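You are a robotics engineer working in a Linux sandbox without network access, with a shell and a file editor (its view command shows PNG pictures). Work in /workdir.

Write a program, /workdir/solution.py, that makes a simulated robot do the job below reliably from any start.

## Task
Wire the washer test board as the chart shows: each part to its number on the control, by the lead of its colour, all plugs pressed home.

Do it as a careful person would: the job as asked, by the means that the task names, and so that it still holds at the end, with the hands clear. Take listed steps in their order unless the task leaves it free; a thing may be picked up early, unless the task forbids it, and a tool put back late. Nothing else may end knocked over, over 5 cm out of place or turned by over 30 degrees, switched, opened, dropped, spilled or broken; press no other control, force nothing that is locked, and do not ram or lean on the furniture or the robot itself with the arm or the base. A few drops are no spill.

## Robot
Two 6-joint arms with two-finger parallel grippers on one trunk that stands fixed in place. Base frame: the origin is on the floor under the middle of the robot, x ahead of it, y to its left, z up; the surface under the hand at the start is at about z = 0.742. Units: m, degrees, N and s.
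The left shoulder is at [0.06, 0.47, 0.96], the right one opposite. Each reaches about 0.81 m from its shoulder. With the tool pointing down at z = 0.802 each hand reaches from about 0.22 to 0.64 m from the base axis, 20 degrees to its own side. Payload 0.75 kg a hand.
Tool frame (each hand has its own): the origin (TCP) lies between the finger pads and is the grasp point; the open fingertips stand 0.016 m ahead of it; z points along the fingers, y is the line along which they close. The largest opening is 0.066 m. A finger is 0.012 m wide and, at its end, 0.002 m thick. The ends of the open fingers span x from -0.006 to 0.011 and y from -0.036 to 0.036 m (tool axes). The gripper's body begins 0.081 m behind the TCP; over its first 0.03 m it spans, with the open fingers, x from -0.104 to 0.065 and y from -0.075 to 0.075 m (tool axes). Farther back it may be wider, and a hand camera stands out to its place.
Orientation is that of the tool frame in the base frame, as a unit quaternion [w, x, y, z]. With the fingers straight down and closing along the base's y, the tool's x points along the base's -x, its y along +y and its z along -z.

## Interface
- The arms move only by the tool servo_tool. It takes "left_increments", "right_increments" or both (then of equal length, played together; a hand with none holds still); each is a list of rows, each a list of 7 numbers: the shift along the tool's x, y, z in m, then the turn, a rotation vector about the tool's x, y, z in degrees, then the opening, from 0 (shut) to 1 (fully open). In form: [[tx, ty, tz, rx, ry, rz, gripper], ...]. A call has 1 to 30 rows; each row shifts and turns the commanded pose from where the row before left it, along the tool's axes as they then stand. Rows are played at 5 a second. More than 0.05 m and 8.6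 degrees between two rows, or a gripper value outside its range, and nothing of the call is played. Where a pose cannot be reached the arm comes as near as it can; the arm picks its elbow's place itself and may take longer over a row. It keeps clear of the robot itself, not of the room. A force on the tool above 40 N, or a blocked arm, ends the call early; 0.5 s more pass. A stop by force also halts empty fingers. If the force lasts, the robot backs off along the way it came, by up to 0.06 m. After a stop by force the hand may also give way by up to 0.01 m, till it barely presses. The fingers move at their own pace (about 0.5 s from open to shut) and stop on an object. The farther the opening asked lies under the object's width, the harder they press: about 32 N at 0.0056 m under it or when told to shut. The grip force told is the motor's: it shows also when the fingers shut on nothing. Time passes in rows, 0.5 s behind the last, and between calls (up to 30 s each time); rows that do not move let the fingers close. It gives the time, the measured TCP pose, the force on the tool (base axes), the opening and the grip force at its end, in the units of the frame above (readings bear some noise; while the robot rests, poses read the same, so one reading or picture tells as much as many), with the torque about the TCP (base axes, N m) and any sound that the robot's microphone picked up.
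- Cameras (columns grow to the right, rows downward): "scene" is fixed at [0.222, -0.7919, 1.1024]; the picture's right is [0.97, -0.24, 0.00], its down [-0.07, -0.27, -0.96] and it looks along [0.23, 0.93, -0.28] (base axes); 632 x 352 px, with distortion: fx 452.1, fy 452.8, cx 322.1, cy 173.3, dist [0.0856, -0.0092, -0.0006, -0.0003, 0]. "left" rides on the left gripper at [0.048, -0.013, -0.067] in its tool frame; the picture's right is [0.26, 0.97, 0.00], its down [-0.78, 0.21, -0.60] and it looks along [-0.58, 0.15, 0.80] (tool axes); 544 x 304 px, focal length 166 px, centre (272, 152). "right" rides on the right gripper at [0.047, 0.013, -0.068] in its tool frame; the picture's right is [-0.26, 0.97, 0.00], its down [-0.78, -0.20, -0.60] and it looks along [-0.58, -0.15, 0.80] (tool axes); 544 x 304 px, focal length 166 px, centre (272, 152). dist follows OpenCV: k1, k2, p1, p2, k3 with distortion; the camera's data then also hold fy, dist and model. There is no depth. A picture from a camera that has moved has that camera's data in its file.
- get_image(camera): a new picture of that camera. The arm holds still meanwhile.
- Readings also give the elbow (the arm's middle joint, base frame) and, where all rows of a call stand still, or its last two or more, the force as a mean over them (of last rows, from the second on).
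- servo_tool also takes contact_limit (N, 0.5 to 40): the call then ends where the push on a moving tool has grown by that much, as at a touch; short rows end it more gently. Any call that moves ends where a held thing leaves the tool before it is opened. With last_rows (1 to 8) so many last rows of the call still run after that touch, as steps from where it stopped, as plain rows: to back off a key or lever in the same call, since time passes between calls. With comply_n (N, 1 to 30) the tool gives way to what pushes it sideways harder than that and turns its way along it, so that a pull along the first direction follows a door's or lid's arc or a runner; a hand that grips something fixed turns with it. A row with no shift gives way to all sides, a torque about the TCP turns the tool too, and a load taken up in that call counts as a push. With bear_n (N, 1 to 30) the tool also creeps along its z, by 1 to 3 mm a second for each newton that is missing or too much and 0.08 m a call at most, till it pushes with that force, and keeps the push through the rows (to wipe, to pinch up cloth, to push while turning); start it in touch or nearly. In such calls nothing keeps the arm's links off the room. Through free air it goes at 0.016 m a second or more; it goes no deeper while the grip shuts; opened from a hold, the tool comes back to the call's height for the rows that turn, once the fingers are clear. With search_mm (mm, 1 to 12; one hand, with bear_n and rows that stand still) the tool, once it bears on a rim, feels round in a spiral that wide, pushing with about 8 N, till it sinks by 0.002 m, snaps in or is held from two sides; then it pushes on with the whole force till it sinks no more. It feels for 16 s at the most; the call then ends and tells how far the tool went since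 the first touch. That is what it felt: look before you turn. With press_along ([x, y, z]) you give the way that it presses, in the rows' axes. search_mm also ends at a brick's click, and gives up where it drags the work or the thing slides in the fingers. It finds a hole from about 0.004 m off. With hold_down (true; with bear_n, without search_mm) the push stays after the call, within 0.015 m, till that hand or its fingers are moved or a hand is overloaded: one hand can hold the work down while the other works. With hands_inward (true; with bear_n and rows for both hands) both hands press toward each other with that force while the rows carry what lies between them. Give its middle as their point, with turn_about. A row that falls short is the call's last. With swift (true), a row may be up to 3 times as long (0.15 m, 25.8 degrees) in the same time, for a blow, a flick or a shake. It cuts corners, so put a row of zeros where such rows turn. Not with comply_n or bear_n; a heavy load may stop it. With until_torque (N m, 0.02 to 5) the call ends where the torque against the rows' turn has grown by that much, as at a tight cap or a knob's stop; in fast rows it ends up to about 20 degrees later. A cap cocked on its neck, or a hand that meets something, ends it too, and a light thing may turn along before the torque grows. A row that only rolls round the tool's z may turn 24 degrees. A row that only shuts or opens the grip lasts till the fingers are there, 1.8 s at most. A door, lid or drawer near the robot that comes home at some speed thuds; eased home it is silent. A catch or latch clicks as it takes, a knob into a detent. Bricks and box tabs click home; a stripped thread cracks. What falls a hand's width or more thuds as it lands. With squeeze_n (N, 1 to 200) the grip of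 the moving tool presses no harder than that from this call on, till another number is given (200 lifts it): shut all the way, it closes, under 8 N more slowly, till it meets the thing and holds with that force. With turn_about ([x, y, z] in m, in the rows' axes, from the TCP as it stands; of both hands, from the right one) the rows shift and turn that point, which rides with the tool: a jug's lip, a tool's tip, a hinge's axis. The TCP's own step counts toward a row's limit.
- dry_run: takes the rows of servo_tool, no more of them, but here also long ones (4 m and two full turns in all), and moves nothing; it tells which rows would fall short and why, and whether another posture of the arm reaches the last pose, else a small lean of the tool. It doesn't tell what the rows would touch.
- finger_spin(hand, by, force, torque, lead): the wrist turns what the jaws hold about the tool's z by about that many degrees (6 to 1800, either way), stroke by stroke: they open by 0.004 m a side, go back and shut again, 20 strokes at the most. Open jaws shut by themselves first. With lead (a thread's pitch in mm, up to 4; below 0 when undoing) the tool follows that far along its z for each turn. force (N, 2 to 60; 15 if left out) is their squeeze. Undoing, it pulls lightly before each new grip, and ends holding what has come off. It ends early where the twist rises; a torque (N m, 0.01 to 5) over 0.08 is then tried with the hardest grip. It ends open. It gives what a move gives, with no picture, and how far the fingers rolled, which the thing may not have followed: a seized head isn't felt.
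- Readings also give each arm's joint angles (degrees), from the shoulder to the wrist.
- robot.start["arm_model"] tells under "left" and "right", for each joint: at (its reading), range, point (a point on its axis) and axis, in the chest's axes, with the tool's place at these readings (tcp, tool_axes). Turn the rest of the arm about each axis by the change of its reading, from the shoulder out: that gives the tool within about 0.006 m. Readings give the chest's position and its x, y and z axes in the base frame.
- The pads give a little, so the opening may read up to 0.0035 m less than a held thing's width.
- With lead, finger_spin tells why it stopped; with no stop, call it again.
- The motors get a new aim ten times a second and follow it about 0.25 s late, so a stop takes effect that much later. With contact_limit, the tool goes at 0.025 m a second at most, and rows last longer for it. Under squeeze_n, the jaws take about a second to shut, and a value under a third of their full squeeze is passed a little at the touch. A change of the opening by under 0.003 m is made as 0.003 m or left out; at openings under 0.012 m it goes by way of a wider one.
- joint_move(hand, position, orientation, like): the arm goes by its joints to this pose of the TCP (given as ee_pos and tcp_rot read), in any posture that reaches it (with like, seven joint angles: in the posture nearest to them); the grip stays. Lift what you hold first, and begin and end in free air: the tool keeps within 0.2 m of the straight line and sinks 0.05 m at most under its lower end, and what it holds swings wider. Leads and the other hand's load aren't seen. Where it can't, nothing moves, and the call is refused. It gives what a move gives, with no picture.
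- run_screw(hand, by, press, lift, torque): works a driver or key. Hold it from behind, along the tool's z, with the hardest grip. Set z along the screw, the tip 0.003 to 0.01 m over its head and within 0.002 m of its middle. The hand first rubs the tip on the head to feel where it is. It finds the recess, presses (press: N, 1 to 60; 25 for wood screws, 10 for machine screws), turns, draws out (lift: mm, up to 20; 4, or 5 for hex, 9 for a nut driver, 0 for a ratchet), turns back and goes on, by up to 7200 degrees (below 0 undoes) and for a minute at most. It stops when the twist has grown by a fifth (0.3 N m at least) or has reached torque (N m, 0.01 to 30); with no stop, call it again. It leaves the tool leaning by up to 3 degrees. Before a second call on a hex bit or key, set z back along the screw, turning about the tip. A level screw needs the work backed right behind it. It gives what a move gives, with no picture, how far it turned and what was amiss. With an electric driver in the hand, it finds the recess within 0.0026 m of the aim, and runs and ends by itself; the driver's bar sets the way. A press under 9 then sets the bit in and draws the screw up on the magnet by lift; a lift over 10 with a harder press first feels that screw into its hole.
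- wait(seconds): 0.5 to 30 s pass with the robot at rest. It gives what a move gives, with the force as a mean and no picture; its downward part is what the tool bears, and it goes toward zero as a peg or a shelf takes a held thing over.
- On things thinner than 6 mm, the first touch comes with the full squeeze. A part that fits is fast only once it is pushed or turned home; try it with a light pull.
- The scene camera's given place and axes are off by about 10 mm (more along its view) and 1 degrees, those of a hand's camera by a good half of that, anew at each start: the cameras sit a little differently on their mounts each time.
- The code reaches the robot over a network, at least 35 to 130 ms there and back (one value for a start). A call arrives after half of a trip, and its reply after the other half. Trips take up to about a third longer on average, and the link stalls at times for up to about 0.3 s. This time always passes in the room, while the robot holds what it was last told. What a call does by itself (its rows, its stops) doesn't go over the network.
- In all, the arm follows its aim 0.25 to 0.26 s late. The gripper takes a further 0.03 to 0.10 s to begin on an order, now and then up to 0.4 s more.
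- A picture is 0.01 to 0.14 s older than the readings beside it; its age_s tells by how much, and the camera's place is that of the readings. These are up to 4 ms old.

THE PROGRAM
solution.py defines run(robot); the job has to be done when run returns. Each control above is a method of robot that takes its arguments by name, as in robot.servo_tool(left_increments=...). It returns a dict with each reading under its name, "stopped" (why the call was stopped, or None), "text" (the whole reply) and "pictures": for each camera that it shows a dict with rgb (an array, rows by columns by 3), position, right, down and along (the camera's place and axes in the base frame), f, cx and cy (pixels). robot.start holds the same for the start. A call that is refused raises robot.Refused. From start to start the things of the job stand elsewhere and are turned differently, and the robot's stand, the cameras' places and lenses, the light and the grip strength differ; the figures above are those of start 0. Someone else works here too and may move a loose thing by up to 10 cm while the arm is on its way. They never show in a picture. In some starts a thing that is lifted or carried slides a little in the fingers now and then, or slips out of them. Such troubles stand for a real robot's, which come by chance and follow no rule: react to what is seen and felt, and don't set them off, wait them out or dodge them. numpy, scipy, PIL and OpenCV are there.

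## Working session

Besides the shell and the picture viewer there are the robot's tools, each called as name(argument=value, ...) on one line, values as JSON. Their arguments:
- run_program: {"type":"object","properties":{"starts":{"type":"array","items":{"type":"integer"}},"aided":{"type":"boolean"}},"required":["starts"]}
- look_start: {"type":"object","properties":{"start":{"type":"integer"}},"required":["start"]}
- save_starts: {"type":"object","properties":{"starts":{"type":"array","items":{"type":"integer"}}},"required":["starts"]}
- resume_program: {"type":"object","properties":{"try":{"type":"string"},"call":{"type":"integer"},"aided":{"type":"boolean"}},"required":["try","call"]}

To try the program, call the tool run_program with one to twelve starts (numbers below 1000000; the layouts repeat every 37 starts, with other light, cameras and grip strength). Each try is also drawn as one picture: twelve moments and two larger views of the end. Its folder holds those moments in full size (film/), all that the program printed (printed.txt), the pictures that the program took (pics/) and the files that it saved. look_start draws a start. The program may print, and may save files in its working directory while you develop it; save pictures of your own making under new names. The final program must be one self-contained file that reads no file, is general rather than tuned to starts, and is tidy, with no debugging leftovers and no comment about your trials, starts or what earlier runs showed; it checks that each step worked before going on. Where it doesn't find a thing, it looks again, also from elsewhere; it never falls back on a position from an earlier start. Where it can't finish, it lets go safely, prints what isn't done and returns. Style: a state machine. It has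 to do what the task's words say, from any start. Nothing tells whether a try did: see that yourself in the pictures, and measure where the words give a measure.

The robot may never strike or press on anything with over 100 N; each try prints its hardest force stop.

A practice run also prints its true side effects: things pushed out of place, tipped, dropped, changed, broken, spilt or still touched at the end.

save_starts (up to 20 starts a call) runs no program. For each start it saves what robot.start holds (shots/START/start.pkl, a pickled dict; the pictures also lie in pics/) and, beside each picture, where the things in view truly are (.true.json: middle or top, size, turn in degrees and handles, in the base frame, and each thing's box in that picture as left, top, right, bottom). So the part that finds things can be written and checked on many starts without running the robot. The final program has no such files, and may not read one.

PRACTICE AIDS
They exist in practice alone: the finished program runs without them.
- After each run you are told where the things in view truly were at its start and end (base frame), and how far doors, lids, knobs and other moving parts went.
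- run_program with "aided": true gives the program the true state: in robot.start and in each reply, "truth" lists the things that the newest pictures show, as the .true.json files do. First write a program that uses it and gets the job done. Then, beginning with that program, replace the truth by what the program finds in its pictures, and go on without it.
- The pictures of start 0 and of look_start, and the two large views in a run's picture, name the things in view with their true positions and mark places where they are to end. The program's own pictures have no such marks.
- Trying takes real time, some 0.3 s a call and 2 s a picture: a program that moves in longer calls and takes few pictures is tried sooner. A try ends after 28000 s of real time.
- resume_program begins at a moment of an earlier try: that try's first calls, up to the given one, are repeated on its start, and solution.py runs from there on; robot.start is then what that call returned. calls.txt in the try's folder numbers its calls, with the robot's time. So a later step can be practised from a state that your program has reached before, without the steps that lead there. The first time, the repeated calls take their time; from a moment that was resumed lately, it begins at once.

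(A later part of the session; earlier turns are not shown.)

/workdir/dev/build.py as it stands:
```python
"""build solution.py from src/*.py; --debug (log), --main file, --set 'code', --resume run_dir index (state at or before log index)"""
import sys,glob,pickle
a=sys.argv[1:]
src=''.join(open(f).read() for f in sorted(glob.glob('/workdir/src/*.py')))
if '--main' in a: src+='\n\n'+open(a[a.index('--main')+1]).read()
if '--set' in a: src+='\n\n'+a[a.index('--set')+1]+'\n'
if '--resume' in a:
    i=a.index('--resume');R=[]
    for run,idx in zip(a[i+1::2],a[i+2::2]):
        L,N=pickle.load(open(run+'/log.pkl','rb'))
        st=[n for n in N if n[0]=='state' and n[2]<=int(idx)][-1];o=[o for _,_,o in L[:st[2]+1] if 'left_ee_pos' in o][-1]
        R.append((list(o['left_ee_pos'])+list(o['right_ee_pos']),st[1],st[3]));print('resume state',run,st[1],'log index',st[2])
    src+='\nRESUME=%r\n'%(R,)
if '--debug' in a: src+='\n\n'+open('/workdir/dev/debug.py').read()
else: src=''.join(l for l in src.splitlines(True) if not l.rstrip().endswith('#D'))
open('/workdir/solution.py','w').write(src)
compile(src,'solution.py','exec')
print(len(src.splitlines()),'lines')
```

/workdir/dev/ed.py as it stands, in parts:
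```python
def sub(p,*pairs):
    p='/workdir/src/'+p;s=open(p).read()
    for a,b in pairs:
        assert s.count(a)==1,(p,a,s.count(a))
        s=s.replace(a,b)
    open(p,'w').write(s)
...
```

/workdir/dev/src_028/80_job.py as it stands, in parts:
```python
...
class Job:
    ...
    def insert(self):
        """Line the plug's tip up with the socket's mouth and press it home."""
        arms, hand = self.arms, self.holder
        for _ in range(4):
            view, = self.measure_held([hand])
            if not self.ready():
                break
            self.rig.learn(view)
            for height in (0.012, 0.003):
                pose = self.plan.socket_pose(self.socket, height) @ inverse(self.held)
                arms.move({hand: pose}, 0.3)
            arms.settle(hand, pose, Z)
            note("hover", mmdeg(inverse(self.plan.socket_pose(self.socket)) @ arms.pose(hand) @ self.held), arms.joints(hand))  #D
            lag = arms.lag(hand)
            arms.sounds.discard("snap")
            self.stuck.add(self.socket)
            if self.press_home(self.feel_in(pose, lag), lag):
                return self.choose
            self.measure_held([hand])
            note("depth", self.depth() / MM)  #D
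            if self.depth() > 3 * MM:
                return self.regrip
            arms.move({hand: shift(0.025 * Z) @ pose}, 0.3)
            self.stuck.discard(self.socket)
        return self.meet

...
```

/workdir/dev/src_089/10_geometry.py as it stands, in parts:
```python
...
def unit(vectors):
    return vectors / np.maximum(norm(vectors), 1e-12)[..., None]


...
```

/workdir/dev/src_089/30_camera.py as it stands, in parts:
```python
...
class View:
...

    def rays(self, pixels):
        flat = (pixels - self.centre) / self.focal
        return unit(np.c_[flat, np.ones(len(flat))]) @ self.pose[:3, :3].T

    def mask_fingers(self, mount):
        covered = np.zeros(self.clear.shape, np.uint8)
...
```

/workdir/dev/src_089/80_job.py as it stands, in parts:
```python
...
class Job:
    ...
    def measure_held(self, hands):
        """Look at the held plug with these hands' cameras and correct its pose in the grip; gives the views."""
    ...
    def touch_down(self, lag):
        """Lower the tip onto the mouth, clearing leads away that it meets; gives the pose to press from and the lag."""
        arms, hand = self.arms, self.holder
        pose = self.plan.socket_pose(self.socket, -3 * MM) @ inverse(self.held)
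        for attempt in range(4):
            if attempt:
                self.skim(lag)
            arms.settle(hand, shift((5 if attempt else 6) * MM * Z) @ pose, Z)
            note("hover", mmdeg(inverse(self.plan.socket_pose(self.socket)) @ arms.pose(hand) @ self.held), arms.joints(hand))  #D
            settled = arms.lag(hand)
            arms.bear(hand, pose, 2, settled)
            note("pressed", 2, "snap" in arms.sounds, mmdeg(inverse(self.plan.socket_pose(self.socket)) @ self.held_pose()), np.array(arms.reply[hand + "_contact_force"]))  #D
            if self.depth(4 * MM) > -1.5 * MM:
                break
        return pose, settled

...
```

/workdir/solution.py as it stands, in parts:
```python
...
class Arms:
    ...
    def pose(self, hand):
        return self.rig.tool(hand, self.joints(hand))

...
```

```bash
cd /workdir && sed -n 850,1082p solution.py
```

```text
# ---------------------------------------------------------------- choosing grips and poses

HAND_CORNERS = np.array([(x, y * side, z) for side in (1, -1) for x, y, z in (
    (27, 42, -48), (-25, 42, -50), (66, 32, -62), (32, 75, -81), (-32, 75, -81), (-104, 30, -81),
    (-104, 30, -111), (45, 45, -200), (-45, 45, -200), (5, 32, -15))]) * MM
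# Boxes (mm): the parts, the table, the board, the control and the sockets in the board's frame; the robot's deck.
PARTS = np.array([[(-46, y - 22, -90), (-13, y + 22, 0)] for y in PART_YS]) * MM
FIXTURES = np.array([[(-900, -900, -900), (900, 900, TABLE_Z)], list(zip(BOARD_XS, BOARD_YS, (-90, BOARD_Z))),
                     [(103, -135, -90), (157, 135, 0)],
                     *([(-13, y - 15, -90), (13, y + 15, 0)] for y in PART_YS), *(PARTS / MM)]) * MM
DECK = np.array([[(-900, -900, 0), (160, 900, 830)]]) * MM
# How far from its anchor a lead's plug is handed over, and how far it is carried.
SLACK, TAUT = 0.2, 0.22


def grip_pose(angle, along, across=0.0):
    """A tool in the plug's frame, its pads at a place (mm), the plug's tip turned by angle to its camera."""
    return shift(np.array([across, 0, along]) * MM) @ turn(Y, -angle) @ shift(-PAD)


def grip_angle(held):
    return np.arctan2(held[0, 2], held[2, 2]) / DEG


def grip_place(held):
    """Where the pads lie in the plug's frame (mm)."""
    return carry(inverse(held), PAD[None])[0] / MM


def grip_roll(held):
    return wrap(np.arctan2(held[1, 0], held[1, 1]) / DEG, 180)


def grip_kind(gap):
    """How shut fingers hold a plug, by the gap between them."""
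    return (None, "narrow", "wide", "across", None)[np.digitize(gap / MM, (8, 14, 18.4, 22.5))]


def squared_up(held, gap):
    """The pose of a plug in the tool's frame once the fingers have shut on it to this gap."""
    square, station = shift(place(held) * [1, 0, 1]) @ turn(Y, grip_angle(held)), grip_place(held)[2]
    by_its_tip = grip_kind(gap) == "narrow" and station > 7 and abs(grip_roll(held)) < 20
    if by_its_tip:
        return square @ shift(min(0, station - 17) * MM * Z)
    return square @ turn(Z, {"narrow": 90, "wide": 0}.get(grip_kind(gap), grip_roll(held)))


def backed(poses, distance):
    return poses @ shift(-distance * Z)


def box_distance(points, boxes):
    """The signed distance of points from the nearest box."""
    beyond = np.maximum(boxes[:, 0] - points[..., None, :], points[..., None, :] - boxes[:, 1])
    return (norm(np.maximum(beyond, 0)) + np.minimum(beyond.max(-1), 0)).min(-1)


class Planner:
    """Weighs tool poses by how easily an arm takes them and how clear the hand stays."""

    # Where the pads take a plug (mm along it), and the cost of the weaker grip across its corners.
    FRONT, REAR, ACROSS = 11, -4, 6.5

    def __init__(self, arms, seated):
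        self.arms, self.rig, self.seated = arms, arms.rig, seated
        self.random = np.random.RandomState(0)

    def socket_pose(self, socket, height=0.0):
        """The pose of a plug with its tip this high over the socket's mouth."""
        return self.rig.board @ shift(np.array([*socket, TIP[2]]) * MM + height * Z) @ turn(Y, 180)

    def boxes(self):
        plugs = [[(x - 9, y - 12, 0), (x + 9, y + 12, 36)] for x, y in self.seated]
        return np.vstack([FIXTURES, np.reshape(plugs, (-1, 2, 3)) * MM])

    def clearance(self, points):
        """The signed distance of points from the table, the board with all that is on it, and the deck."""
        local = carry(inverse(self.rig.board), points)
        return np.minimum(box_distance(local, self.boxes()), box_distance(points, DECK))

    def buried(self, points):
        """How far points lie below the top of what is at or right beside them."""
        local, boxes = carry(inverse(self.rig.board), points)[..., None, :], self.boxes()
        beside = np.maximum(boxes[:, 0] - local, local - boxes[:, 1])[..., :2].max(-1)
        return ((boxes[:, 1, 2] - local[..., 2]) * ramp(beside, 2 * MM, 0)).max(-1)

    def likely(self, points):
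        """How well each place suits a loose plug, which lies on something, not in it, and seldom among the parts."""
        clearance, from_parts = self.clearance(points), box_distance(carry(inverse(self.rig.board), points), PARTS)
        doubt = np.maximum(ramp(clearance, 8 * MM, 22 * MM), ramp(from_parts, 16 * MM, 11 * MM))
        return ramp(clearance, -3 * MM, 3 * MM) * (1 - 0.25 * doubt)

    def effort(self, hand, poses, room=0.02):
        corners = carry(poses, HAND_CORNERS)
        local, free = carry(inverse(self.rig.board), corners), self.clearance(corners).min(-1)
        chart = np.max([0.205 + 0.4 * local[..., 2] - 0.9 * local[..., 0], np.abs(local[..., 1]) - 0.27,
                        local[..., 2] - 0.225], 0).min(-1)
        crowding = 4 * np.maximum(0, 1 - free / room) ** 2 + 2 * np.maximum(0, 1 - chart / 0.03)
        crowding += 12 * ramp(box_distance(corners, DECK).min(-1), 0.032, 0)
        return strain(self.rig.joints(hand, poses)) + crowding

    def ease(self, hand, wish, distance=0.03, angle=15, tool=np.eye(4)):
        """A pose that the arm takes easily, with the frame that bears the tool near the wished one."""
        spread = np.array([distance] * 3 + [angle * DEG] * 3)

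        def score(values):
            return -self.effort(hand, wish @ twist(values) @ tool, 0.04) - norm(values / spread) ** 2

        return wish @ twist(climb(score, np.zeros((1, 6)), spread, rounds=10)[0][0]) @ tool

    def pressing(self, hand, socket, grips):
        """The cost of pressing a plug home by each grip; the shoulder needs room to bear down."""
        poses = self.socket_pose(socket) @ grips
        return self.effort(hand, poses) + (np.maximum(0, self.rig.joints(hand, poses)[..., 1] - 57) / 4) ** 2

    def insertion(self, socket):
        """The hand and the grip that suit a socket best: across the plug's corners only for a far one."""
        angles, rolls = lattice(np.arange(25, 63, 2.5), (0, 32, -32)).T
        grips = turn(Z, rolls) @ grip_pose(angles, self.REAR)
        costs = np.array([self.pressing(hand, socket, grips) - SIDE[hand] * socket[1] / 40 for hand in HANDS])
        costs += ((angles - 30) / 18) ** 2 + self.ACROSS * (rolls != 0)
        hand, grip = np.unravel_index(costs.argmin(), costs.shape)
        return HANDS[hand], grips[grip]

    def regrip(self, hand, socket):
        """Some good grip on a plug that stands in its socket."""
        angles, rolls = lattice(np.arange(15, 63, 2.5), (0, 32, -32)).T
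        grips = turn(Z, rolls) @ grip_pose(angles, self.REAR)
        costs = self.pressing(hand, socket, grips) + ((angles - 25) / 25) ** 2 + self.ACROSS * (rolls != 0)
        return grips[(costs + self.random.rand(len(costs))).argmin()]

    def pick(self, plug, stations, near=None, whim=0):
        """The cost, hand and tool pose for taking up a lying plug, each hand at its station along it."""
        upright = max((plug @ turn(Z, roll) for roll in range(0, 360, 90)), key=lambda pose: pose[2, 0])
        on_edge = abs(plug[2, 1]) > abs(plug[2, 0])
        upright = shift(np.clip(7.5 * MM - self.clearance(place(plug)[None])[0], -MM, 3 * MM) * Z) @ upright
        angle, lean, flip, rise = lattice(np.arange(37.5, 143, 7.5), np.arange(-40, 41, 5), (0, 180), (0, 3, 6)).T
        height, width = BODY[[1, 0]] if on_edge else BODY[:2]
        fingertips = lattice((-6, 11), (-width - 6.5, width + 6.5), [16]) * MM
        way_in = lattice([2], (-25, 25), (-10, -25, -40, -55)) * MM
        options = []
        for hand, station in stations.items():
            pads = upright @ shift(station * MM * Z) @ turn(Z, lean) @ turn(Y, -angle)
            poses = shift(np.outer(rise + 0.12 * np.abs(lean), MM * Z)) @ pads @ turn(Z, flip) @ shift(-PAD)
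            top_edges = carry(inverse(poses) @ upright, lattice([height], (-width, width), [station]) * MM)
            costs = (self.effort(hand, poses) + strain(self.rig.joints(hand, backed(poses, 0.04))) / 4
                     + (lean / 15) ** 2 + 20 * np.maximum(0, 0.8 + poses[:, 2, 2]) + (rise / (2 + 2 * on_edge)) ** 2
                     + 12 * ramp(self.buried(carry(poses, fingertips)).max(-1), 2 * MM, 11 * MM)
                     + 15 * ramp(self.clearance(carry(poses, way_in)).min(-1), 12 * MM, 2 * MM)
                     + 12 * ramp(top_edges[..., 2].max(-1), 11 * MM, 18 * MM))
            if station == self.FRONT:
                costs += ((angle - 110) / 20) ** 2 + UNREACHABLE * (angle < 90) + 3 * on_edge * (angle < 120)
            else:
                costs += ((angle - 80) / 30) ** 2 + flip / 150
            costs += whim * self.random.rand(len(costs)) if near is None else (apart(poses, near)[1] / 20) ** 2
            options.append((costs.min() + 2 * whim * self.random.rand(), hand, poses[costs.argmin()]))
        return min(options, key=lambda option: option[0])

    def stroke(self, plug, stations):
        """The cost, hand and end poses of a stroke over the table that draws a plug, or its lead, to a better place."""
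        hand = min(HANDS, key=lambda hand: norm(place(plug) - SHOULDER[hand]))
        outward, board = heading(place(plug) - SHOULDER[hand]), self.rig.board
        behind, tilt = lattice((0, 0.035, 0.055), np.arange(0, 43, 3)).T
        spots = carry(inverse(board) @ plug, -np.outer(behind, Z))
        spots = carry(board, spots * [1, 1, 0] + (TABLE_Z - 2) * MM * Z)
        options = []
        for way in turn(Z, outward + np.arange(105, 256, 25))[:, :3, 0]:
            tips = spots + np.linspace(-0.02, 0.08, 6)[:, None, None] * way
            poses = backed(tool_pose(tips[[0, -2]], outward, tilt), 0.016)
            room = box_distance(carry(inverse(board), tips[2:]), self.boxes()[1:]).min(0)
            costs = self.effort(hand, poses).max(0) / 4 + 70 * behind + 30 * ramp(room, 0.024, 0.01)
            costs += self.pick(shift(0.06 * way) @ plug, stations)[0] + (self.buried(tips[0]) / (7 * MM)) ** 2
            options.append((costs.min(), hand, poses[:, costs.argmin()]))
        return min(options, key=lambda option: option[0])

    def meeting(self, turns, last, anchor):
        """The cost and plug pose that suit these turns of (hand, grip) and the way on to the last joints."""
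        (inserter, ready), level = turns[-1], self.rig.board[2, 3]
        if anchor is None:
            pivot, reach = np.array([0.4, 0.12 * SIDE[inserter], level + 0.48]), 0.06
        else:
            pivot, reach = np.array([*anchor[:2], level + 0.03]), SLACK

        def score(values):
            poses, cost = twist(values), 0
            joints = [self.rig.joints(hand, poses @ grip) for hand, grip in turns]
            for hand, grip in turns:
                cost += self.effort(hand, poses @ grip, 0.11)
                cost += self.effort(hand, backed(poses @ grip, 0.06), 0.05) / 2
            cost += (norm(joints[0] - self.arms.joints(turns[0][0])) + norm(joints[-1] - last)) / 200
            cost += norm(joints[1] - self.arms.joints(turns[1][0])) / 400
            cost += sum((norm(again - joints[0]) / 120) ** 2 for again in joints[2:])
            cost += (np.maximum(0, norm(place(poses) - pivot) - reach) / 0.025) ** 2
            cost += (np.maximum(0, 0.3 - poses[:, 0, 3]) / 0.03) ** 2 + 4 * np.maximum(0, 0.2 - poses[:, 2, 2]) ** 2
            if anchor is None:
                # A lead keeps the bend that it hangs in, and it is to trail to the inserter's own side.
                cost += 1.5 * (1 + SIDE[inserter] * (poses @ ready)[:, 2, 1])
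            return -cost

        turned = Rotation.random(1200, random_state=self.random).as_rotvec()
        centre = pivot + unit(np.array([0.38, 0, 1.2]) - pivot) * reach
        starts = np.c_[np.tile(centre, (len(turned), 1)), turned]
        starts = starts[np.argsort(-score(starts))[:4]]
        found, scores = climb(score, starts, np.array([0.03] * 3 + [0.2] * 3), rounds=8, brood=40)
        return -scores[0], twist(found[0])

    def handover(self, holder, held, socket, anchor, whim):
        """Where to bring a held plug and the grips by which it gets ready; whim gives other ways a chance."""
        def facing(first, second):
            return first[:3, 2] @ second[:3, 2] < np.cos(108 * DEG)

        inserter, ready = self.insertion(socket)
        grip, helper, station = inverse(held), OTHER[inserter], grip_place(held)[2]
        at_wrong_end = station < 5 if holder == helper else station > 9
        if at_wrong_end:
            return np.inf, None, None
        last = self.rig.joints(inserter, self.socket_pose(socket) @ ready)
        rolls = turn(Z, np.arange(0, 360, 90))
        readies = rolls[::2] @ ready
        if holder == helper:
            ways = [[(inserter, ready)] for ready in readies if facing(grip, ready)]
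            ways = ways or [[(inserter, rear)] for rear in rolls @ grip_pose(45, self.REAR) if facing(grip, rear)]
        else:
            fronts = [*(rolls @ grip_pose(135, self.FRONT)), *(rolls @ grip_pose(165, self.FRONT))]
            ways = [[(helper, front), (inserter, ready)] for front in fronts
                    for ready in readies if facing(grip, front) and facing(front, ready)]
        plans = [(*self.meeting([(holder, grip), *way], last, anchor), way) for way in ways]
        return min(plans, key=lambda plan: plan[0] + whim * self.random.rand(), default=(np.inf, None, None))


# ---------------------------------------------------------------- the job
```

```bash
cd /workdir && python3 - <<'EOF'
import ast,re,collections
s=open('solution.py').read();t=ast.parse(s)
names=collections.Counter(re.findall(r'[A-Za-z_]\w*',s))
uses=collections.Counter()
for n in ast.walk(t):
    if isinstance(n,ast.Name) and isinstance(n.ctx,ast.Load): uses[n.id]+=1
    if isinstance(n,ast.Attribute) and isinstance(n.ctx,ast.Load): uses[n.attr]+=1
for n in ast.walk(t):
    if isinstance(n,(ast.FunctionDef,ast.ClassDef)) and not uses[n.name]: print('unused def',n.name)
    if isinstance(n,ast.Name) and isinstance(n.ctx,ast.Store) and not uses[n.id] and n.id!='_': print('unused',n.id,n.lineno)
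    if isinstance(n,ast.Attribute) and isinstance(n.ctx,ast.Store) and not uses[n.attr]: print('unused attr',n.attr,n.lineno)
for f in ast.walk(t):
    if isinstance(f,ast.FunctionDef):
        loads={n.id for n in ast.walk(f) if isinstance(n,ast.Name) and isinstance(n.ctx,ast.Load)}
        for n in ast.walk(f):
            if isinstance(n,ast.Name) and isinstance(n.ctx,ast.Store) and n.id not in loads and n.id!='_': print('local unused',f.name,n.id)
        for a in f.args.args:
            if a.arg not in loads and a.arg not in('_','self'): print('arg unused',f.name,a.arg)
EOF
grep -rn "\.rays(" dev/*.py src | cut -c1-80; head -5 src/10_geometry.py; ls src
```

```text
unused def run
unused def __init__
unused def __init__
unused def __init__
unused def __init__
unused def __init__
unused def __init__
unused def __init__
local unused insert attempt
import itertools

import cv2
import numpy as np
from scipy.optimize import least_squares
10_geometry.py
15_kinematics.py
20_edges.py
30_camera.py
40_board.py
45_rig.py
50_arms.py
60_plugs.py
70_planner.py
80_job.py
```

```bash
cd /workdir && python3 - <<'EOF'
exec(open('dev/ed.py').read())
sub('30_camera.py',('''    def rays(self, pixels):
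        flat = (pixels - self.centre) / self.focal
        return unit(np.c_[flat, np.ones(len(flat))]) @ self.pose[:3, :3].T

''',''))
sub('80_job.py',('''        for attempt in range(4):
            view, = self.measure_held([hand])''','''        for _ in range(4):
            view, = self.measure_held([hand])'''))
sub('10_geometry.py',('import itertools\n','''"""Wires the washer test board: each part to its number on the control, by the lead of its colour.

The hand cameras first calibrate both arms on the board. Then, socket by socket, a state machine (Job) finds a loose
plug, picks it up, passes it between the hands till it is held tip forward, presses it home and looks if it is seated.
"""
import itertools
'''))
EOF
python3 dev/build.py && rm -rf dev/src_089 && cp -r src dev/src_089 && python3 - <<'EOF'
import ast,re
s=open('/workdir/solution.py').read();t=ast.parse(s)
attrs={n.attr for n in ast.walk(t) if isinstance(n,ast.Attribute)}
for c in t.body:
    if isinstance(c,ast.ClassDef):
        for f in c.body:
            if isinstance(f,ast.FunctionDef) and f.name not in attrs and f.name!='__init__': print('unused method',c.name,f.name)
print(max(len(l) for l in s.splitlines()))
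EOF
cat dev/nolog.py; df -h /workdir | tail -1
```

```text
1749 lines
120
"""rebuild rig and views from the pics folder of a run without a log (open hands only)"""
exec(open('/workdir/dev/load.py').read())
def nolog(run):
    L,N=pickle.load(open('/workdir/runs/066_start259/log.pkl','rb'))
    told={}
    for i,c,p,last,tr in log_pics(L):
        if c not in told and i>0:
            a=Arms.__new__(Arms);a.reply=last;told[c]=inverse(forward(c,a.joints(c)))@picture_pose(p)
    F=[f for f in sorted(glob.glob(f'/workdir/runs/{run}/pics/*.png'),key=lambda f:int(f.split('/')[-1].split('_')[0])) if 'scene' not in f and '/000_' not in f]
    rig=Rig()
    def view(f):
        if isinstance(f,int): f=[g for g in F if int(g.split('/')[-1].split('_')[0])==f][0]
        h=f.split('_')[-1][:-4];p=json.load(open(f[:-3]+'json'));p['rgb']=cv2.imread(f)[...,::-1]
        v=View(p,h,solve(h,picture_pose(p)@inverse(told[h])),FULL_GAP);v.index=f.split('/')[-1][:-4]
        if h in rig.mount: v.pose=rig.tool(h,v.joints)@rig.mount[h];v.mask_fingers(rig.mount[h])
        return v
    for h in HANDS:
        G=[f for f in F if h in f][:12]
        rig.mount[h],s=fit_mount([view(f) for f in G[:3]],told[h]);v=view(G[3]);rig.learn(v,find_board(v))
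        for f in G[4:]: rig.learn(view(f),doubt=4)
    job=Job.__new__(Job);job.rig=rig;job.arms=Arms.__new__(Arms);job.arms.rig=rig;job.seated=set();job.plan=Planner(job.arms,job.seated);job.misses=[]
    return job,view,F
def note(*a): print(*[x.round().astype(int) if isinstance(x,np.ndarray) else x for x in a])
/dev/vda        252G   24G   58G  30% /
```

run_program(starts=[3034,3036,3039,3041,3043,3046,3051,3052,3053,3054,3055,3056])

```text
start 3034: the program ran to its end; ended at 1420 s after 776 calls; force stops 0; side effects: none; picture: runs/089_start3034/film.png
truly, at the start (base frame, m): yellow lead middle [0.561, 0.438, 0.75]; yellow plug middle [0.516, 0.343, 0.753], turned 168.0 degrees; yellow plug middle [0.563, 0.333, 0.753], turned 168.0 degrees; red lead middle [0.433, -0.283, 0.75]; red plug middle [0.358, -0.209, 0.753], turned 32.0 degrees; red plug middle [0.398, -0.184, 0.753], turned 32.0 degrees; blue lead middle [0.28, 0.435, 0.75]; blue plug middle [0.279, 0.329, 0.753], turned -167.0 degrees; blue plug middle [0.326, 0.34, 0.753], turned -167.0 degrees; green lead middle [0.638, -0.256, 0.75]; green plug middle [0.548, -0.2, 0.753], turned 45.0 degrees; green plug middle [0.582, -0.166, 0.753], turned 45.0 degrees; black lead middle [0.385, 0.461, 0.75]; black plug middle [0.363, 0.357, 0.753], turned -179.0 degrees; black plug middle [0.411, 0.358, 0.753], turned -179.0 degrees; wiring chart middle [0.737, 0.121, 0.88], turned -78.0 degrees
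truly, at the end (base frame, m): yellow lead middle [0.484, 0.2, 0.842]; yellow plug middle [0.379, 0.215, 0.805], turned 95.0 degrees; yellow plug middle [0.521, 0.136, 0.805], turned 96.0 degrees; red lead middle [0.468, 0.196, 0.808]; red plug middle [0.386, 0.143, 0.805], turned -85.0 degrees; red plug middle [0.516, 0.188, 0.805], turned 96.0 degrees; blue lead middle [0.478, 0.088, 0.821]; blue plug middle [0.53, 0.032, 0.805], turned 96.0 degrees; blue plug middle [0.393, 0.072, 0.805], turned 96.0 degrees; green lead middle [0.492, -0.031, 0.813]; green plug middle [0.399, 0.0, 0.805], turned 96.0 degrees; green plug middle [0.535, -0.019, 0.805], turned 94.0 degrees; black lead middle [0.473, 0.041, 0.837]; black plug middle [0.526, 0.084, 0.805], turned 96.0 degrees; black plug middle [0.406, -0.071, 0.805], turned -86.0 degrees
In hand_over: the plug has turned between the fingers
In hand_over: the other hand got no hold of the plug

start 3036: the program ran to its end; ended at 1208 s after 643 calls; force stops 0; side effects: none; picture: runs/089_start3036/film.png
truly, at the start (base frame, m): yellow lead middle [0.476, 0.286, 0.746]; yellow plug middle [0.447, 0.184, 0.749], turned 177.0 degrees; yellow plug middle [0.495, 0.182, 0.749], turned 177.0 degrees; red lead middle [0.269, -0.414, 0.746]; red plug middle [0.246, -0.311, 0.749], turned 0.0 degrees; red plug middle [0.294, -0.311, 0.749], turned 0.0 degrees; blue lead middle [0.264, 0.291, 0.746]; blue plug middle [0.234, 0.189, 0.749], turned 177.0 degrees; blue plug middle [0.282, 0.187, 0.749], turned 177.0 degrees; green lead middle [0.417, -0.461, 0.746]; green plug middle [0.405, -0.355, 0.749], turned -7.0 degrees; green plug middle [0.452, -0.361, 0.749], turned -7.0 degrees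; black lead middle [0.363, 0.28, 0.746]; black plug middle [0.355, 0.174, 0.749], turned -171.0 degrees; black plug middle [0.402, 0.181, 0.749], turned -171.0 degrees
truly, at the end (base frame, m): yellow lead middle [0.398, -0.019, 0.854]; yellow plug middle [0.473, -0.021, 0.801], turned -92.0 degrees; yellow plug middle [0.342, 0.075, 0.801], turned 89.0 degrees; red lead middle [0.443, -0.003, 0.822]; red plug middle [0.475, 0.031, 0.801], turned -92.0 degrees; red plug middle [0.34, 0.003, 0.801], turned -93.0 degrees; blue lead middle [0.397, -0.127, 0.84]; blue plug middle [0.337, -0.069, 0.801], turned 88.0 degrees; blue plug middle [0.47, -0.125, 0.801], turned -92.0 degrees; green lead middle [0.421, -0.182, 0.807]; green plug middle [0.469, -0.177, 0.801], turned -92.0 degrees; green plug middle [0.336, -0.141, 0.801], turned 89.0 degrees; black lead middle [0.432, -0.159, 0.846]; black plug middle [0.333, -0.213, 0.801], turned -90.0 degrees; black plug middle [0.472, -0.073, 0.801], turned -93.0 degrees

start 3039: the program ran to its end; ended at 1249 s after 685 calls; force stops 0; side effects: none; picture: runs/089_start3039/film.png
truly, at the start (base frame, m): yellow lead middle [0.542, 0.413, 0.748]; yellow plug middle [0.529, 0.309, 0.751], turned -174.0 degrees; yellow plug middle [0.576, 0.314, 0.751], turned -174.0 degrees; red lead middle [0.323, -0.339, 0.748]; red plug middle [0.314, -0.234, 0.751], turned -8.0 degrees; red plug middle [0.362, -0.241, 0.751], turned -8.0 degrees; blue lead middle [0.278, 0.361, 0.748]; blue plug middle [0.272, 0.255, 0.751], turned -170.0 degrees; blue plug middle [0.32, 0.263, 0.751], turned -170.0 degrees; green lead middle [0.455, -0.315, 0.748]; green plug middle [0.441, -0.21, 0.751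], turned -5.0 degrees; green plug middle [0.488, -0.215, 0.751], turned -5.0 degrees; black lead middle [0.456, 0.399, 0.748]; black plug middle [0.429, 0.296, 0.751], turned 178.0 degrees; black plug middle [0.477, 0.295, 0.751], turned 178.0 degrees; wiring chart middle [0.734, 0.027, 0.878], turned -95.0 degrees
truly, at the end (base frame, m): yellow lead middle [0.497, 0.143, 0.84]; yellow plug middle [0.395, 0.181, 0.803], turned 87.0 degrees; yellow plug middle [0.528, 0.086, 0.803], turned 89.0 degrees; red lead middle [0.491, 0.147, 0.822]; red plug middle [0.393, 0.109, 0.803], turned -92.0 degrees; red plug middle [0.528, 0.138, 0.803], turned 89.0 degrees; blue lead middle [0.449, 0.005, 0.823]; blue plug middle [0.525, -0.018, 0.803], turned -91.0 degrees; blue plug middle [0.392, 0.037, 0.803], turned -91.0 degrees; green lead middle [0.496, -0.022, 0.819]; green plug middle [0.523, -0.07, 0.803], turned 89.0 degrees; green plug middle [0.39, -0.035, 0.803], turned 89.0 degrees; black lead middle [0.487, -0.07, 0.849]; black plug middle [0.526, 0.034, 0.803], turned -91.0 degrees; black plug middle [0.389, -0.107, 0.803], turned -90.0 degrees

start 3041: the program ran to its end; ended at 1228 s after 691 calls; force stops 0; side effects: none; picture: runs/089_start3041/film.png
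truly, at the start (base frame, m): yellow lead middle [0.514, 0.393, 0.743]; yellow plug middle [0.491, 0.29, 0.746], turned -179.0 degrees; yellow plug middle [0.539, 0.29, 0.746], turned -179.0 degrees; red lead middle [0.303, -0.344, 0.743]; red plug middle [0.242, -0.257, 0.746], turned 22.0 degrees; red plug middle [0.286, -0.239, 0.746], turned 22.0 degrees; blue lead middle [0.251, 0.363, 0.743]; blue plug middle [0.228, 0.259, 0.746], turned -179.0 degrees; blue plug middle [0.276, 0.26, 0.746], turned -179.0 degrees; green lead middle [0.454, -0.323, 0.743]; green plug middle [0.431, -0.22, 0.746], turned -1.0 degrees; green plug middle [0.479, -0.22, 0.746], turned -1.0 degrees; black lead middle [0.376, 0.395, 0.743]; black plug middle [0.375, 0.289, 0.746], turned -168.0 degrees; black plug middle [0.422, 0.299, 0.746], turned -168.0 degrees; wiring chart middle [0.7, -0.021, 0.873], turned -82.0 degrees
truly, at the end (base frame, m): yellow lead middle [0.455, 0.152, 0.834]; yellow plug middle [0.357, 0.161, 0.798], turned 87.0 degrees; yellow plug middle [0.485, 0.063, 0.798], turned -93.0 degrees; red lead middle [0.454, 0.079, 0.819]; red plug middle [0.488, 0.115, 0.798], turned -93.0 degrees; red plug middle [0.353, 0.09, 0.798], turned -94.0 degrees; blue lead middle [0.403, -0.067, 0.839]; blue plug middle [0.348, 0.018, 0.798], turned -93.0 degrees; blue plug middle [0.48, -0.041, 0.798], turned -93.0 degrees; green lead middle [0.451, -0.082, 0.82]; green plug middle [0.477, -0.093, 0.798], turned -93.0 degrees; green plug middle [0.345, -0.054, 0.798], turned 87.0 degrees; black lead middle [0.437, -0.069, 0.839]; black plug middle [0.482, 0.011, 0.798], turned 87.0 degrees; black plug middle [0.341, -0.125, 0.798], turned -92.0 degrees

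start 3043: the program ran to its end; ended at 1441 s after 773 calls; force stops 0; side effects: none; picture: runs/089_start3043/film.png
truly, at the start (base frame, m): yellow lead middle [0.528, 0.329, 0.749]; yellow plug middle [0.518, 0.224, 0.752], turned -172.0 degrees; yellow plug middle [0.566, 0.23, 0.752], turned -172.0 degrees; red lead middle [0.459, -0.39, 0.75]; red plug middle [0.388, -0.309, 0.752], turned 30.0 degrees; red plug middle [0.433, -0.29, 0.752], turned 30.0 degrees; blue lead middle [0.279, 0.325, 0.749]; blue plug middle [0.284, 0.219, 0.752], turned -164.0 degrees; blue plug middle [0.33, 0.232, 0.752], turned -164.0 degrees; green lead middle [0.516, -0.403, 0.75]; green plug middle [0.484, -0.305, 0.753], turned 3.0 degrees; green plug middle [0.528, -0.296, 0.752], turned 5.0 degrees; black lead middle [0.461, 0.362, 0.749]; black plug middle [0.416, 0.265, 0.752], turned 168.0 degrees; black plug middle [0.463, 0.255, 0.752], turned 168.0 degrees; wiring chart middle [0.689, -0.014, 0.879], turned -87.0 degrees
truly, at the end (base frame, m): yellow lead middle [0.495, 0.094, 0.818]; yellow plug middle [0.394, 0.119, 0.804], turned 92.0 degrees; yellow plug middle [0.531, 0.032, 0.804], turned 93.0 degrees; red lead middle [0.49, 0.086, 0.829]; red plug middle [0.529, 0.084, 0.804], turned -88.0 degrees; red plug middle [0.396, 0.048, 0.804], turned -89.0 degrees; blue lead middle [0.466, -0.062, 0.812]; blue plug middle [0.535, -0.071, 0.804], turned -89.0 degrees; blue plug middle [0.399, -0.025, 0.804], turned -89.0 degrees; green lead middle [0.492, -0.133, 0.811]; green plug middle [0.402, -0.097, 0.804], turned 92.0 degrees; green plug middle [0.537, -0.123, 0.804], turned 92.0 degrees; black lead middle [0.49, -0.108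, 0.86]; black plug middle [0.532, -0.02, 0.804], turned 92.0 degrees; black plug middle [0.404, -0.168, 0.804], turned -88.0 degrees
In hand_over: the plug has turned between the fingers

start 3046: the program ran to its end; ended at 1189 s after 636 calls; force stops 0; side effects: none; picture: runs/089_start3046/film.png
truly, at the start (base frame, m): yellow lead middle [0.489, 0.339, 0.746]; yellow plug middle [0.496, 0.233, 0.75], turned -163.0 degrees; yellow plug middle [0.542, 0.247, 0.75], turned -163.0 degrees; red lead middle [0.27, -0.369, 0.746]; red plug middle [0.303, -0.269, 0.75], turned -31.0 degrees; red plug middle [0.344, -0.294, 0.75], turned -31.0 degrees; blue lead middle [0.27, 0.298, 0.749]; blue plug middle [0.202, 0.213, 0.75], turned 152.0 degrees; blue plug middle [0.248, 0.197, 0.75], turned 153.0 degrees; green lead middle [0.525, -0.363, 0.746]; green plug middle [0.492, -0.262, 0.75], turned 5.0 degrees; green plug middle [0.539, -0.258, 0.75], turned 5.0 degrees; black lead middle [0.31, 0.328, 0.746]; black plug middle [0.351, 0.23, 0.75], turned -146.0 degrees; black plug middle [0.39, 0.257, 0.75], turned -146.0 degrees; wiring chart middle [0.715, 0.112, 0.876], turned -85.0 degrees
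truly, at the end (base frame, m): yellow lead middle [0.435, 0.101, 0.822]; yellow plug middle [0.335, 0.115, 0.801], turned 95.0 degrees; yellow plug middle [0.476, 0.033, 0.801], turned 94.0 degrees; red lead middle [0.423, 0.073, 0.81]; red plug middle [0.472, 0.084, 0.801], turned 94.0 degrees; red plug middle [0.34, 0.044, 0.801], turned -87.0 degrees; blue lead middle [0.422, -0.078, 0.808]; blue plug middle [0.345, -0.028, 0.801], turned 94.0 degrees; blue plug middle [0.483, -0.071, 0.801], turned -87.0 degrees; green lead middle [0.443, -0.131, 0.81]; green plug middle [0.35, -0.1, 0.801], turned 94.0 degrees; green plug middle [0.486, -0.123, 0.801], turned 94.0 degrees; black lead middle [0.442, -0.111, 0.855]; black plug middle [0.478, -0.019, 0.801], turned 93.0 degrees; black plug middle [0.355, -0.172, 0.801], turned -86.0 degrees

start 3051: the program ran to its end; ended at 1181 s after 639 calls; force stops 0; side effects: none; picture: runs/089_start3051/film.png
truly, at the start (base frame, m): yellow lead middle [0.609, 0.254, 0.75]; yellow plug middle [0.604, 0.148, 0.753], turned -169.0 degrees; yellow plug middle [0.651, 0.157, 0.753], turned -169.0 degrees; red lead middle [0.4, -0.405, 0.751]; red plug middle [0.341, -0.315, 0.753], turned 20.0 degrees; red plug middle [0.388, -0.302, 0.753], turned 22.0 degrees; blue lead middle [0.386, 0.299, 0.75]; blue plug middle [0.347, 0.2, 0.753], turned 172.0 degrees; blue plug middle [0.395, 0.194, 0.753], turned 172.0 degrees; green lead middle [0.443, -0.446, 0.751]; green plug middle [0.471, -0.344, 0.753], turned -27.0 degrees; green plug middle [0.509, -0.365, 0.753], turned -26.0 degrees; black lead middle [0.524, 0.252, 0.75]; black plug middle [0.49, 0.152, 0.753], turned 174.0 degrees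; black plug middle [0.537, 0.147, 0.753], turned 174.0 degrees
truly, at the end (base frame, m): yellow lead middle [0.502, 0.012, 0.826]; yellow plug middle [0.443, 0.075, 0.805], turned 84.0 degrees; yellow plug middle [0.565, -0.032, 0.805], turned 83.0 degrees; red lead middle [0.524, -0.019, 0.815]; red plug middle [0.571, 0.02, 0.805], turned 83.0 degrees; red plug middle [0.434, 0.003, 0.805], turned 83.0 degrees; blue lead middle [0.484, -0.098, 0.813]; blue plug middle [0.553, -0.135, 0.805], turned -98.0 degrees; blue plug middle [0.425, -0.068, 0.805], turned -97.0 degrees; green lead middle [0.499, -0.188, 0.811]; green plug middle [0.547, -0.187, 0.805], turned -97.0 degrees; green plug middle [0.418, -0.14, 0.805], turned 84.0 degrees; black lead middle [0.487, -0.145, 0.848]; black plug middle [0.409, -0.211, 0.805], turned -97.0 degrees; black plug middle [0.559, -0.084, 0.805], turned -97.0 degrees

start 3052: the program ran to its end; ended at 1166 s after 641 calls; force stops 0; side effects: none; picture: runs/089_start3052/film.png
truly, at the start (base frame, m): yellow lead middle [0.679, 0.33, 0.737]; yellow plug middle [0.616, 0.245, 0.741], turned 156.0 degrees; yellow plug middle [0.66, 0.226, 0.741], turned 156.0 degrees; red lead middle [0.42, -0.387, 0.737]; red plug middle [0.442, -0.284, 0.741], turned -25.0 degrees; red plug middle [0.485, -0.304, 0.741], turned -25.0 degrees; blue lead middle [0.323, 0.344, 0.738]; blue plug middle [0.299, 0.237, 0.741], turned 176.0 degrees; blue plug middle [0.344, 0.246, 0.741], turned 175.0 degrees; green lead middle [0.54, -0.339, 0.737]; green plug middle [0.485, -0.246, 0.741], turned 4.0 degrees; green plug middle [0.533, -0.242, 0.741], turned 4.0 degrees; black lead middle [0.37, 0.369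, 0.738]; black plug middle [0.403, 0.276, 0.741], turned -142.0 degrees; black plug middle [0.444, 0.285, 0.741], turned -148.0 degrees
truly, at the end (base frame, m): yellow lead middle [0.521, 0.114, 0.831]; yellow plug middle [0.426, 0.13, 0.792], turned 97.0 degrees; yellow plug middle [0.57, 0.054, 0.793], turned 97.0 degrees; red lead middle [0.504, 0.113, 0.798]; red plug middle [0.563, 0.106, 0.792], turned 97.0 degrees; red plug middle [0.434, 0.059, 0.792], turned -85.0 degrees; blue lead middle [0.505, -0.068, 0.829]; blue plug middle [0.442, -0.013, 0.792], turned 96.0 degrees; blue plug middle [0.581, -0.049, 0.792], turned -84.0 degrees; green lead middle [0.535, -0.039, 0.808]; green plug middle [0.587, -0.101, 0.792], turned 98.0 degrees; green plug middle [0.45, -0.084, 0.792], turned 97.0 degrees; black lead middle [0.548, -0.083, 0.821]; black plug middle [0.576, 0.003, 0.793], turned 97.0 degrees; black plug middle [0.459, -0.156, 0.792], turned 98.0 degrees

start 3053: the program ran to its end; ended at 1279 s after 685 calls; force stops 0; side effects: none; picture: runs/089_start3053/film.png
truly, at the start (base frame, m): yellow lead middle [0.549, 0.442, 0.742]; yellow plug middle [0.508, 0.345, 0.745], turned 170.0 degrees; yellow plug middle [0.555, 0.337, 0.745], turned 170.0 degrees; red lead middle [0.304, -0.287, 0.742]; red plug middle [0.292, -0.182, 0.745], turned -7.0 degrees; red plug middle [0.34, -0.188, 0.745], turned -7.0 degrees; blue lead middle [0.27, 0.446, 0.758]; blue plug middle [0.282, 0.344, 0.748], turned 163.0 degrees; blue plug middle [0.312, 0.353, 0.749], turned 116.0 degrees; green lead middle [0.575, -0.292, 0.742]; green plug middle [0.503, -0.215, 0.745], turned 30.0 degrees; green plug middle [0.544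, -0.191, 0.745], turned 30.0 degrees; black lead middle [0.375, 0.421, 0.742]; black plug middle [0.418, 0.322, 0.745], turned -149.0 degrees; black plug middle [0.454, 0.353, 0.745], turned -143.0 degrees; wiring chart middle [0.727, 0.172, 0.872], turned -106.0 degrees
truly, at the end (base frame, m): yellow lead middle [0.466, 0.175, 0.834]; yellow plug middle [0.365, 0.212, 0.797], turned 88.0 degrees; yellow plug middle [0.497, 0.116, 0.797], turned 90.0 degrees; red lead middle [0.446, 0.177, 0.805]; red plug middle [0.498, 0.169, 0.797], turned 89.0 degrees; red plug middle [0.363, 0.14, 0.797], turned -92.0 degrees; blue lead middle [0.447, 0.009, 0.826]; blue plug middle [0.494, 0.012, 0.797], turned 88.0 degrees; blue plug middle [0.361, 0.068, 0.797], turned -91.0 degrees; green lead middle [0.457, -0.023, 0.815]; green plug middle [0.36, -0.004, 0.797], turned 88.0 degrees; green plug middle [0.494, -0.04, 0.797], turned 89.0 degrees; black lead middle [0.451, -0.018, 0.832]; black plug middle [0.496, 0.065, 0.797], turned 89.0 degrees; black plug middle [0.358, -0.076, 0.797], turned -91.0 degrees

start 3054: the program ran to its end; ended at 1239 s after 693 calls; force stops 0; side effects: none; picture: runs/089_start3054/film.png
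truly, at the start (base frame, m): yellow lead middle [0.404, 0.414, 0.733]; yellow plug middle [0.403, 0.308, 0.736], turned -167.0 degrees; yellow plug middle [0.45, 0.319, 0.736], turned -167.0 degrees; red plug middle [0.222, -0.189, 0.736], turned -16.0 degrees; blue lead middle [0.17, 0.433, 0.733]; blue plug middle [0.242, 0.355, 0.736], turned -150.0 degrees; green lead middle [0.497, -0.284, 0.733]; green plug middle [0.416, -0.216, 0.736], turned 37.0 degrees; green plug middle [0.454, -0.188, 0.736], turned 37.0 degrees; black lead middle [0.296, 0.42, 0.733]; black plug middle [0.298, 0.314, 0.736], turned -166.0 degrees; black plug middle [0.345, 0.325, 0.736], turned -166.0 degrees; wiring chart middle [0.597, 0.028, 0.863], turned -91.0 degrees
truly, at the end (base frame, m): yellow lead middle [0.394, 0.19, 0.82]; yellow plug middle [0.292, 0.214, 0.788], turned 91.0 degrees; yellow plug middle [0.429, 0.126, 0.788], turned 93.0 degrees; red lead middle [0.375, 0.184, 0.796]; red plug middle [0.427, 0.178, 0.788], turned 93.0 degrees; red plug middle [0.294, 0.142, 0.788], turned -88.0 degrees; blue lead middle [0.359, 0.001, 0.824]; blue plug middle [0.297, 0.07, 0.788], turned 92.0 degrees; blue plug middle [0.432, 0.022, 0.788], turned -90.0 degrees; green lead middle [0.399, -0.009, 0.805]; green plug middle [0.299, -0.002, 0.788], turned 92.0 degrees; green plug middle [0.435, -0.03, 0.788], turned 91.0 degrees; black lead middle [0.395, 0.001, 0.81]; black plug middle [0.431, 0.074, 0.788], turned 91.0 degrees; black plug middle [0.301, -0.074, 0.788], turned -88.0 degrees
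In find: stopped in row 10 (right hand): the arm was blocked (arm near the robot's body); the commanded pose is now the measured one

start 3055: the program ran to its end; ended at 1209 s after 664 calls; force stops 0; side effects: none; picture: runs/089_start3055/film.png
truly, at the start (base frame, m): yellow lead middle [0.661, 0.303, 0.742]; yellow plug middle [0.657, 0.197, 0.745], turned -169.0 degrees; yellow plug middle [0.704, 0.206, 0.745], turned -169.0 degrees; red lead middle [0.41, -0.407, 0.742]; red plug middle [0.364, -0.312, 0.745], turned 12.0 degrees; red plug middle [0.411, -0.302, 0.745], turned 12.0 degrees; blue lead middle [0.351, 0.303, 0.742]; blue plug middle [0.363, 0.197, 0.745], turned -160.0 degrees; blue plug middle [0.408, 0.213, 0.745], turned -160.0 degrees; green lead middle [0.635, -0.39, 0.742]; green plug middle [0.577, -0.301, 0.745], turned 20.0 degrees; green plug middle [0.622, -0.285, 0.745], turned 20.0 degrees; black lead middle [0.556, 0.299, 0.742]; black plug middle [0.509, 0.204, 0.745], turned 167.0 degrees; black plug middle [0.556, 0.193, 0.745], turned 167.0 degrees; folded yellow t-shirt middle [0.614, 0.856, 0.77], turned -96.0 degrees
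truly, at the end (base frame, m): yellow lead middle [0.555, 0.09, 0.849]; yellow plug middle [0.465, 0.107, 0.797], turned 83.0 degrees; yellow plug middle [0.588, 0.0, 0.797], turned -97.0 degrees; red lead middle [0.543, 0.069, 0.801]; red plug middle [0.457, 0.036, 0.797], turned -97.0 degrees; red plug middle [0.593, 0.052, 0.797], turned -96.0 degrees; blue lead middle [0.508, -0.082, 0.805]; blue plug middle [0.575, -0.104, 0.797], turned -98.0 degrees; blue plug middle [0.448, -0.036, 0.797], turned -98.0 degrees; green lead middle [0.517, -0.148, 0.803]; green plug middle [0.439, -0.107, 0.797], turned 82.0 degrees; green plug middle [0.569, -0.155, 0.797], turned 83.0 degrees; black lead middle [0.525, -0.123, 0.851]; black plug middle [0.431, -0.179, 0.797], turned -97.0 degrees; black plug middle [0.581, -0.052, 0.797], turned -98.0 degrees
In hand_over: the plug has turned between the fingers

start 3056: the program ran to its end; ended at 1495 s after 774 calls; force stops 0; side effects: none; picture: runs/089_start3056/film.png
truly, at the start (base frame, m): yellow lead middle [0.487, 0.47, 0.751]; yellow plug middle [0.526, 0.373, 0.753], turned -147.0 degrees; yellow plug middle [0.567, 0.4, 0.753], turned -142.0 degrees; red lead middle [0.416, -0.292, 0.749]; red plug middle [0.43, -0.187, 0.753], turned -21.0 degrees; red plug middle [0.474, -0.204, 0.753], turned -21.0 degrees; blue lead middle [0.261, 0.42, 0.749]; blue plug middle [0.314, 0.328, 0.753], turned -137.0 degrees; blue plug middle [0.349, 0.361, 0.753], turned -137.0 degrees; green lead middle [0.638, -0.241, 0.749]; green plug middle [0.626, -0.136, 0.753], turned -7.0 degrees; green plug middle [0.674, -0.142, 0.753], turned -7.0 degrees; black lead middle [0.459, 0.483,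 0.751]; black plug middle [0.417, 0.385, 0.753], turned 168.0 degrees; black plug middle [0.458, 0.379, 0.753], turned 165.0 degrees
truly, at the end (base frame, m): yellow lead middle [0.525, 0.239, 0.844]; yellow plug middle [0.423, 0.243, 0.804], turned 95.0 degrees; yellow plug middle [0.567, 0.169, 0.805], turned 97.0 degrees; red lead middle [0.511, 0.22, 0.814]; red plug middle [0.561, 0.219, 0.805], turned 97.0 degrees; red plug middle [0.432, 0.172, 0.804], turned -84.0 degrees; blue lead middle [0.539, 0.117, 0.833]; blue plug middle [0.441, 0.101, 0.804], turned 95.0 degrees; blue plug middle [0.58, 0.065, 0.804], turned 97.0 degrees; green lead middle [0.556, 0.008, 0.823]; green plug middle [0.45, 0.029, 0.804], turned 98.0 degrees; green plug middle [0.587, 0.014, 0.804], turned -82.0 degrees; black lead middle [0.544, 0.009, 0.854]; black plug middle [0.458, -0.042, 0.804], turned -82.0 degrees; black plug middle [0.574, 0.117, 0.805], turned 96.0 degrees
In lift: stopped in row 4 (right hand): the held thing left the tool; the commanded pose is now the measured one
```

```bash
cd /workdir && python3 dev/build.py >/dev/null; diff -rq src dev/src_089; ls runs/089_start3054 runs/089_start3054/film; ls runs/089_start3054/pics | wc -l; for r in runs/089_*; do echo "$r: $(cat $r/printed.txt | tr '\n' '|')"; done; grep -n -i "block\|stopped" runs/089_*/calls.txt | cut -c1-260 | head -20; head -5 runs/089_start3054/calls.txt | cut -c1-300
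```

```text
runs/089_start3054:
calls.txt
film
film.png
pics
printed.txt
solution.py

runs/089_start3054/film:
00_0s.png
01_36s.png
02_108s.png
03_156s.png
04_221s.png
05_309s.png
06_391s.png
07_543s.png
08_751s.png
09_935s.png
10_1100s.png
11_1239s.png
370
runs/089_start3034: In hand_over: the plug has turned between the fingers|In hand_over: the other hand got no hold of the plug|
runs/089_start3036: 
runs/089_start3039: 
runs/089_start3041: 
runs/089_start3043: In hand_over: the plug has turned between the fingers|
runs/089_start3046: 
runs/089_start3051: 
runs/089_start3052: 
runs/089_start3053: 
runs/089_start3054: In find: stopped in row 10 (right hand): the arm was blocked (arm near the robot's body); the commanded pose is now the measured one|
runs/089_start3055: In hand_over: the plug has turned between the fingers|
runs/089_start3056: In lift: stopped in row 4 (right hand): the held thing left the tool; the commanded pose is now the measured one|
1 3.1 s servo_tool
2 3.2 s get_image
3 5.0 s servo_tool
4 5.0 s get_image
5 7.2 s servo_tool
```

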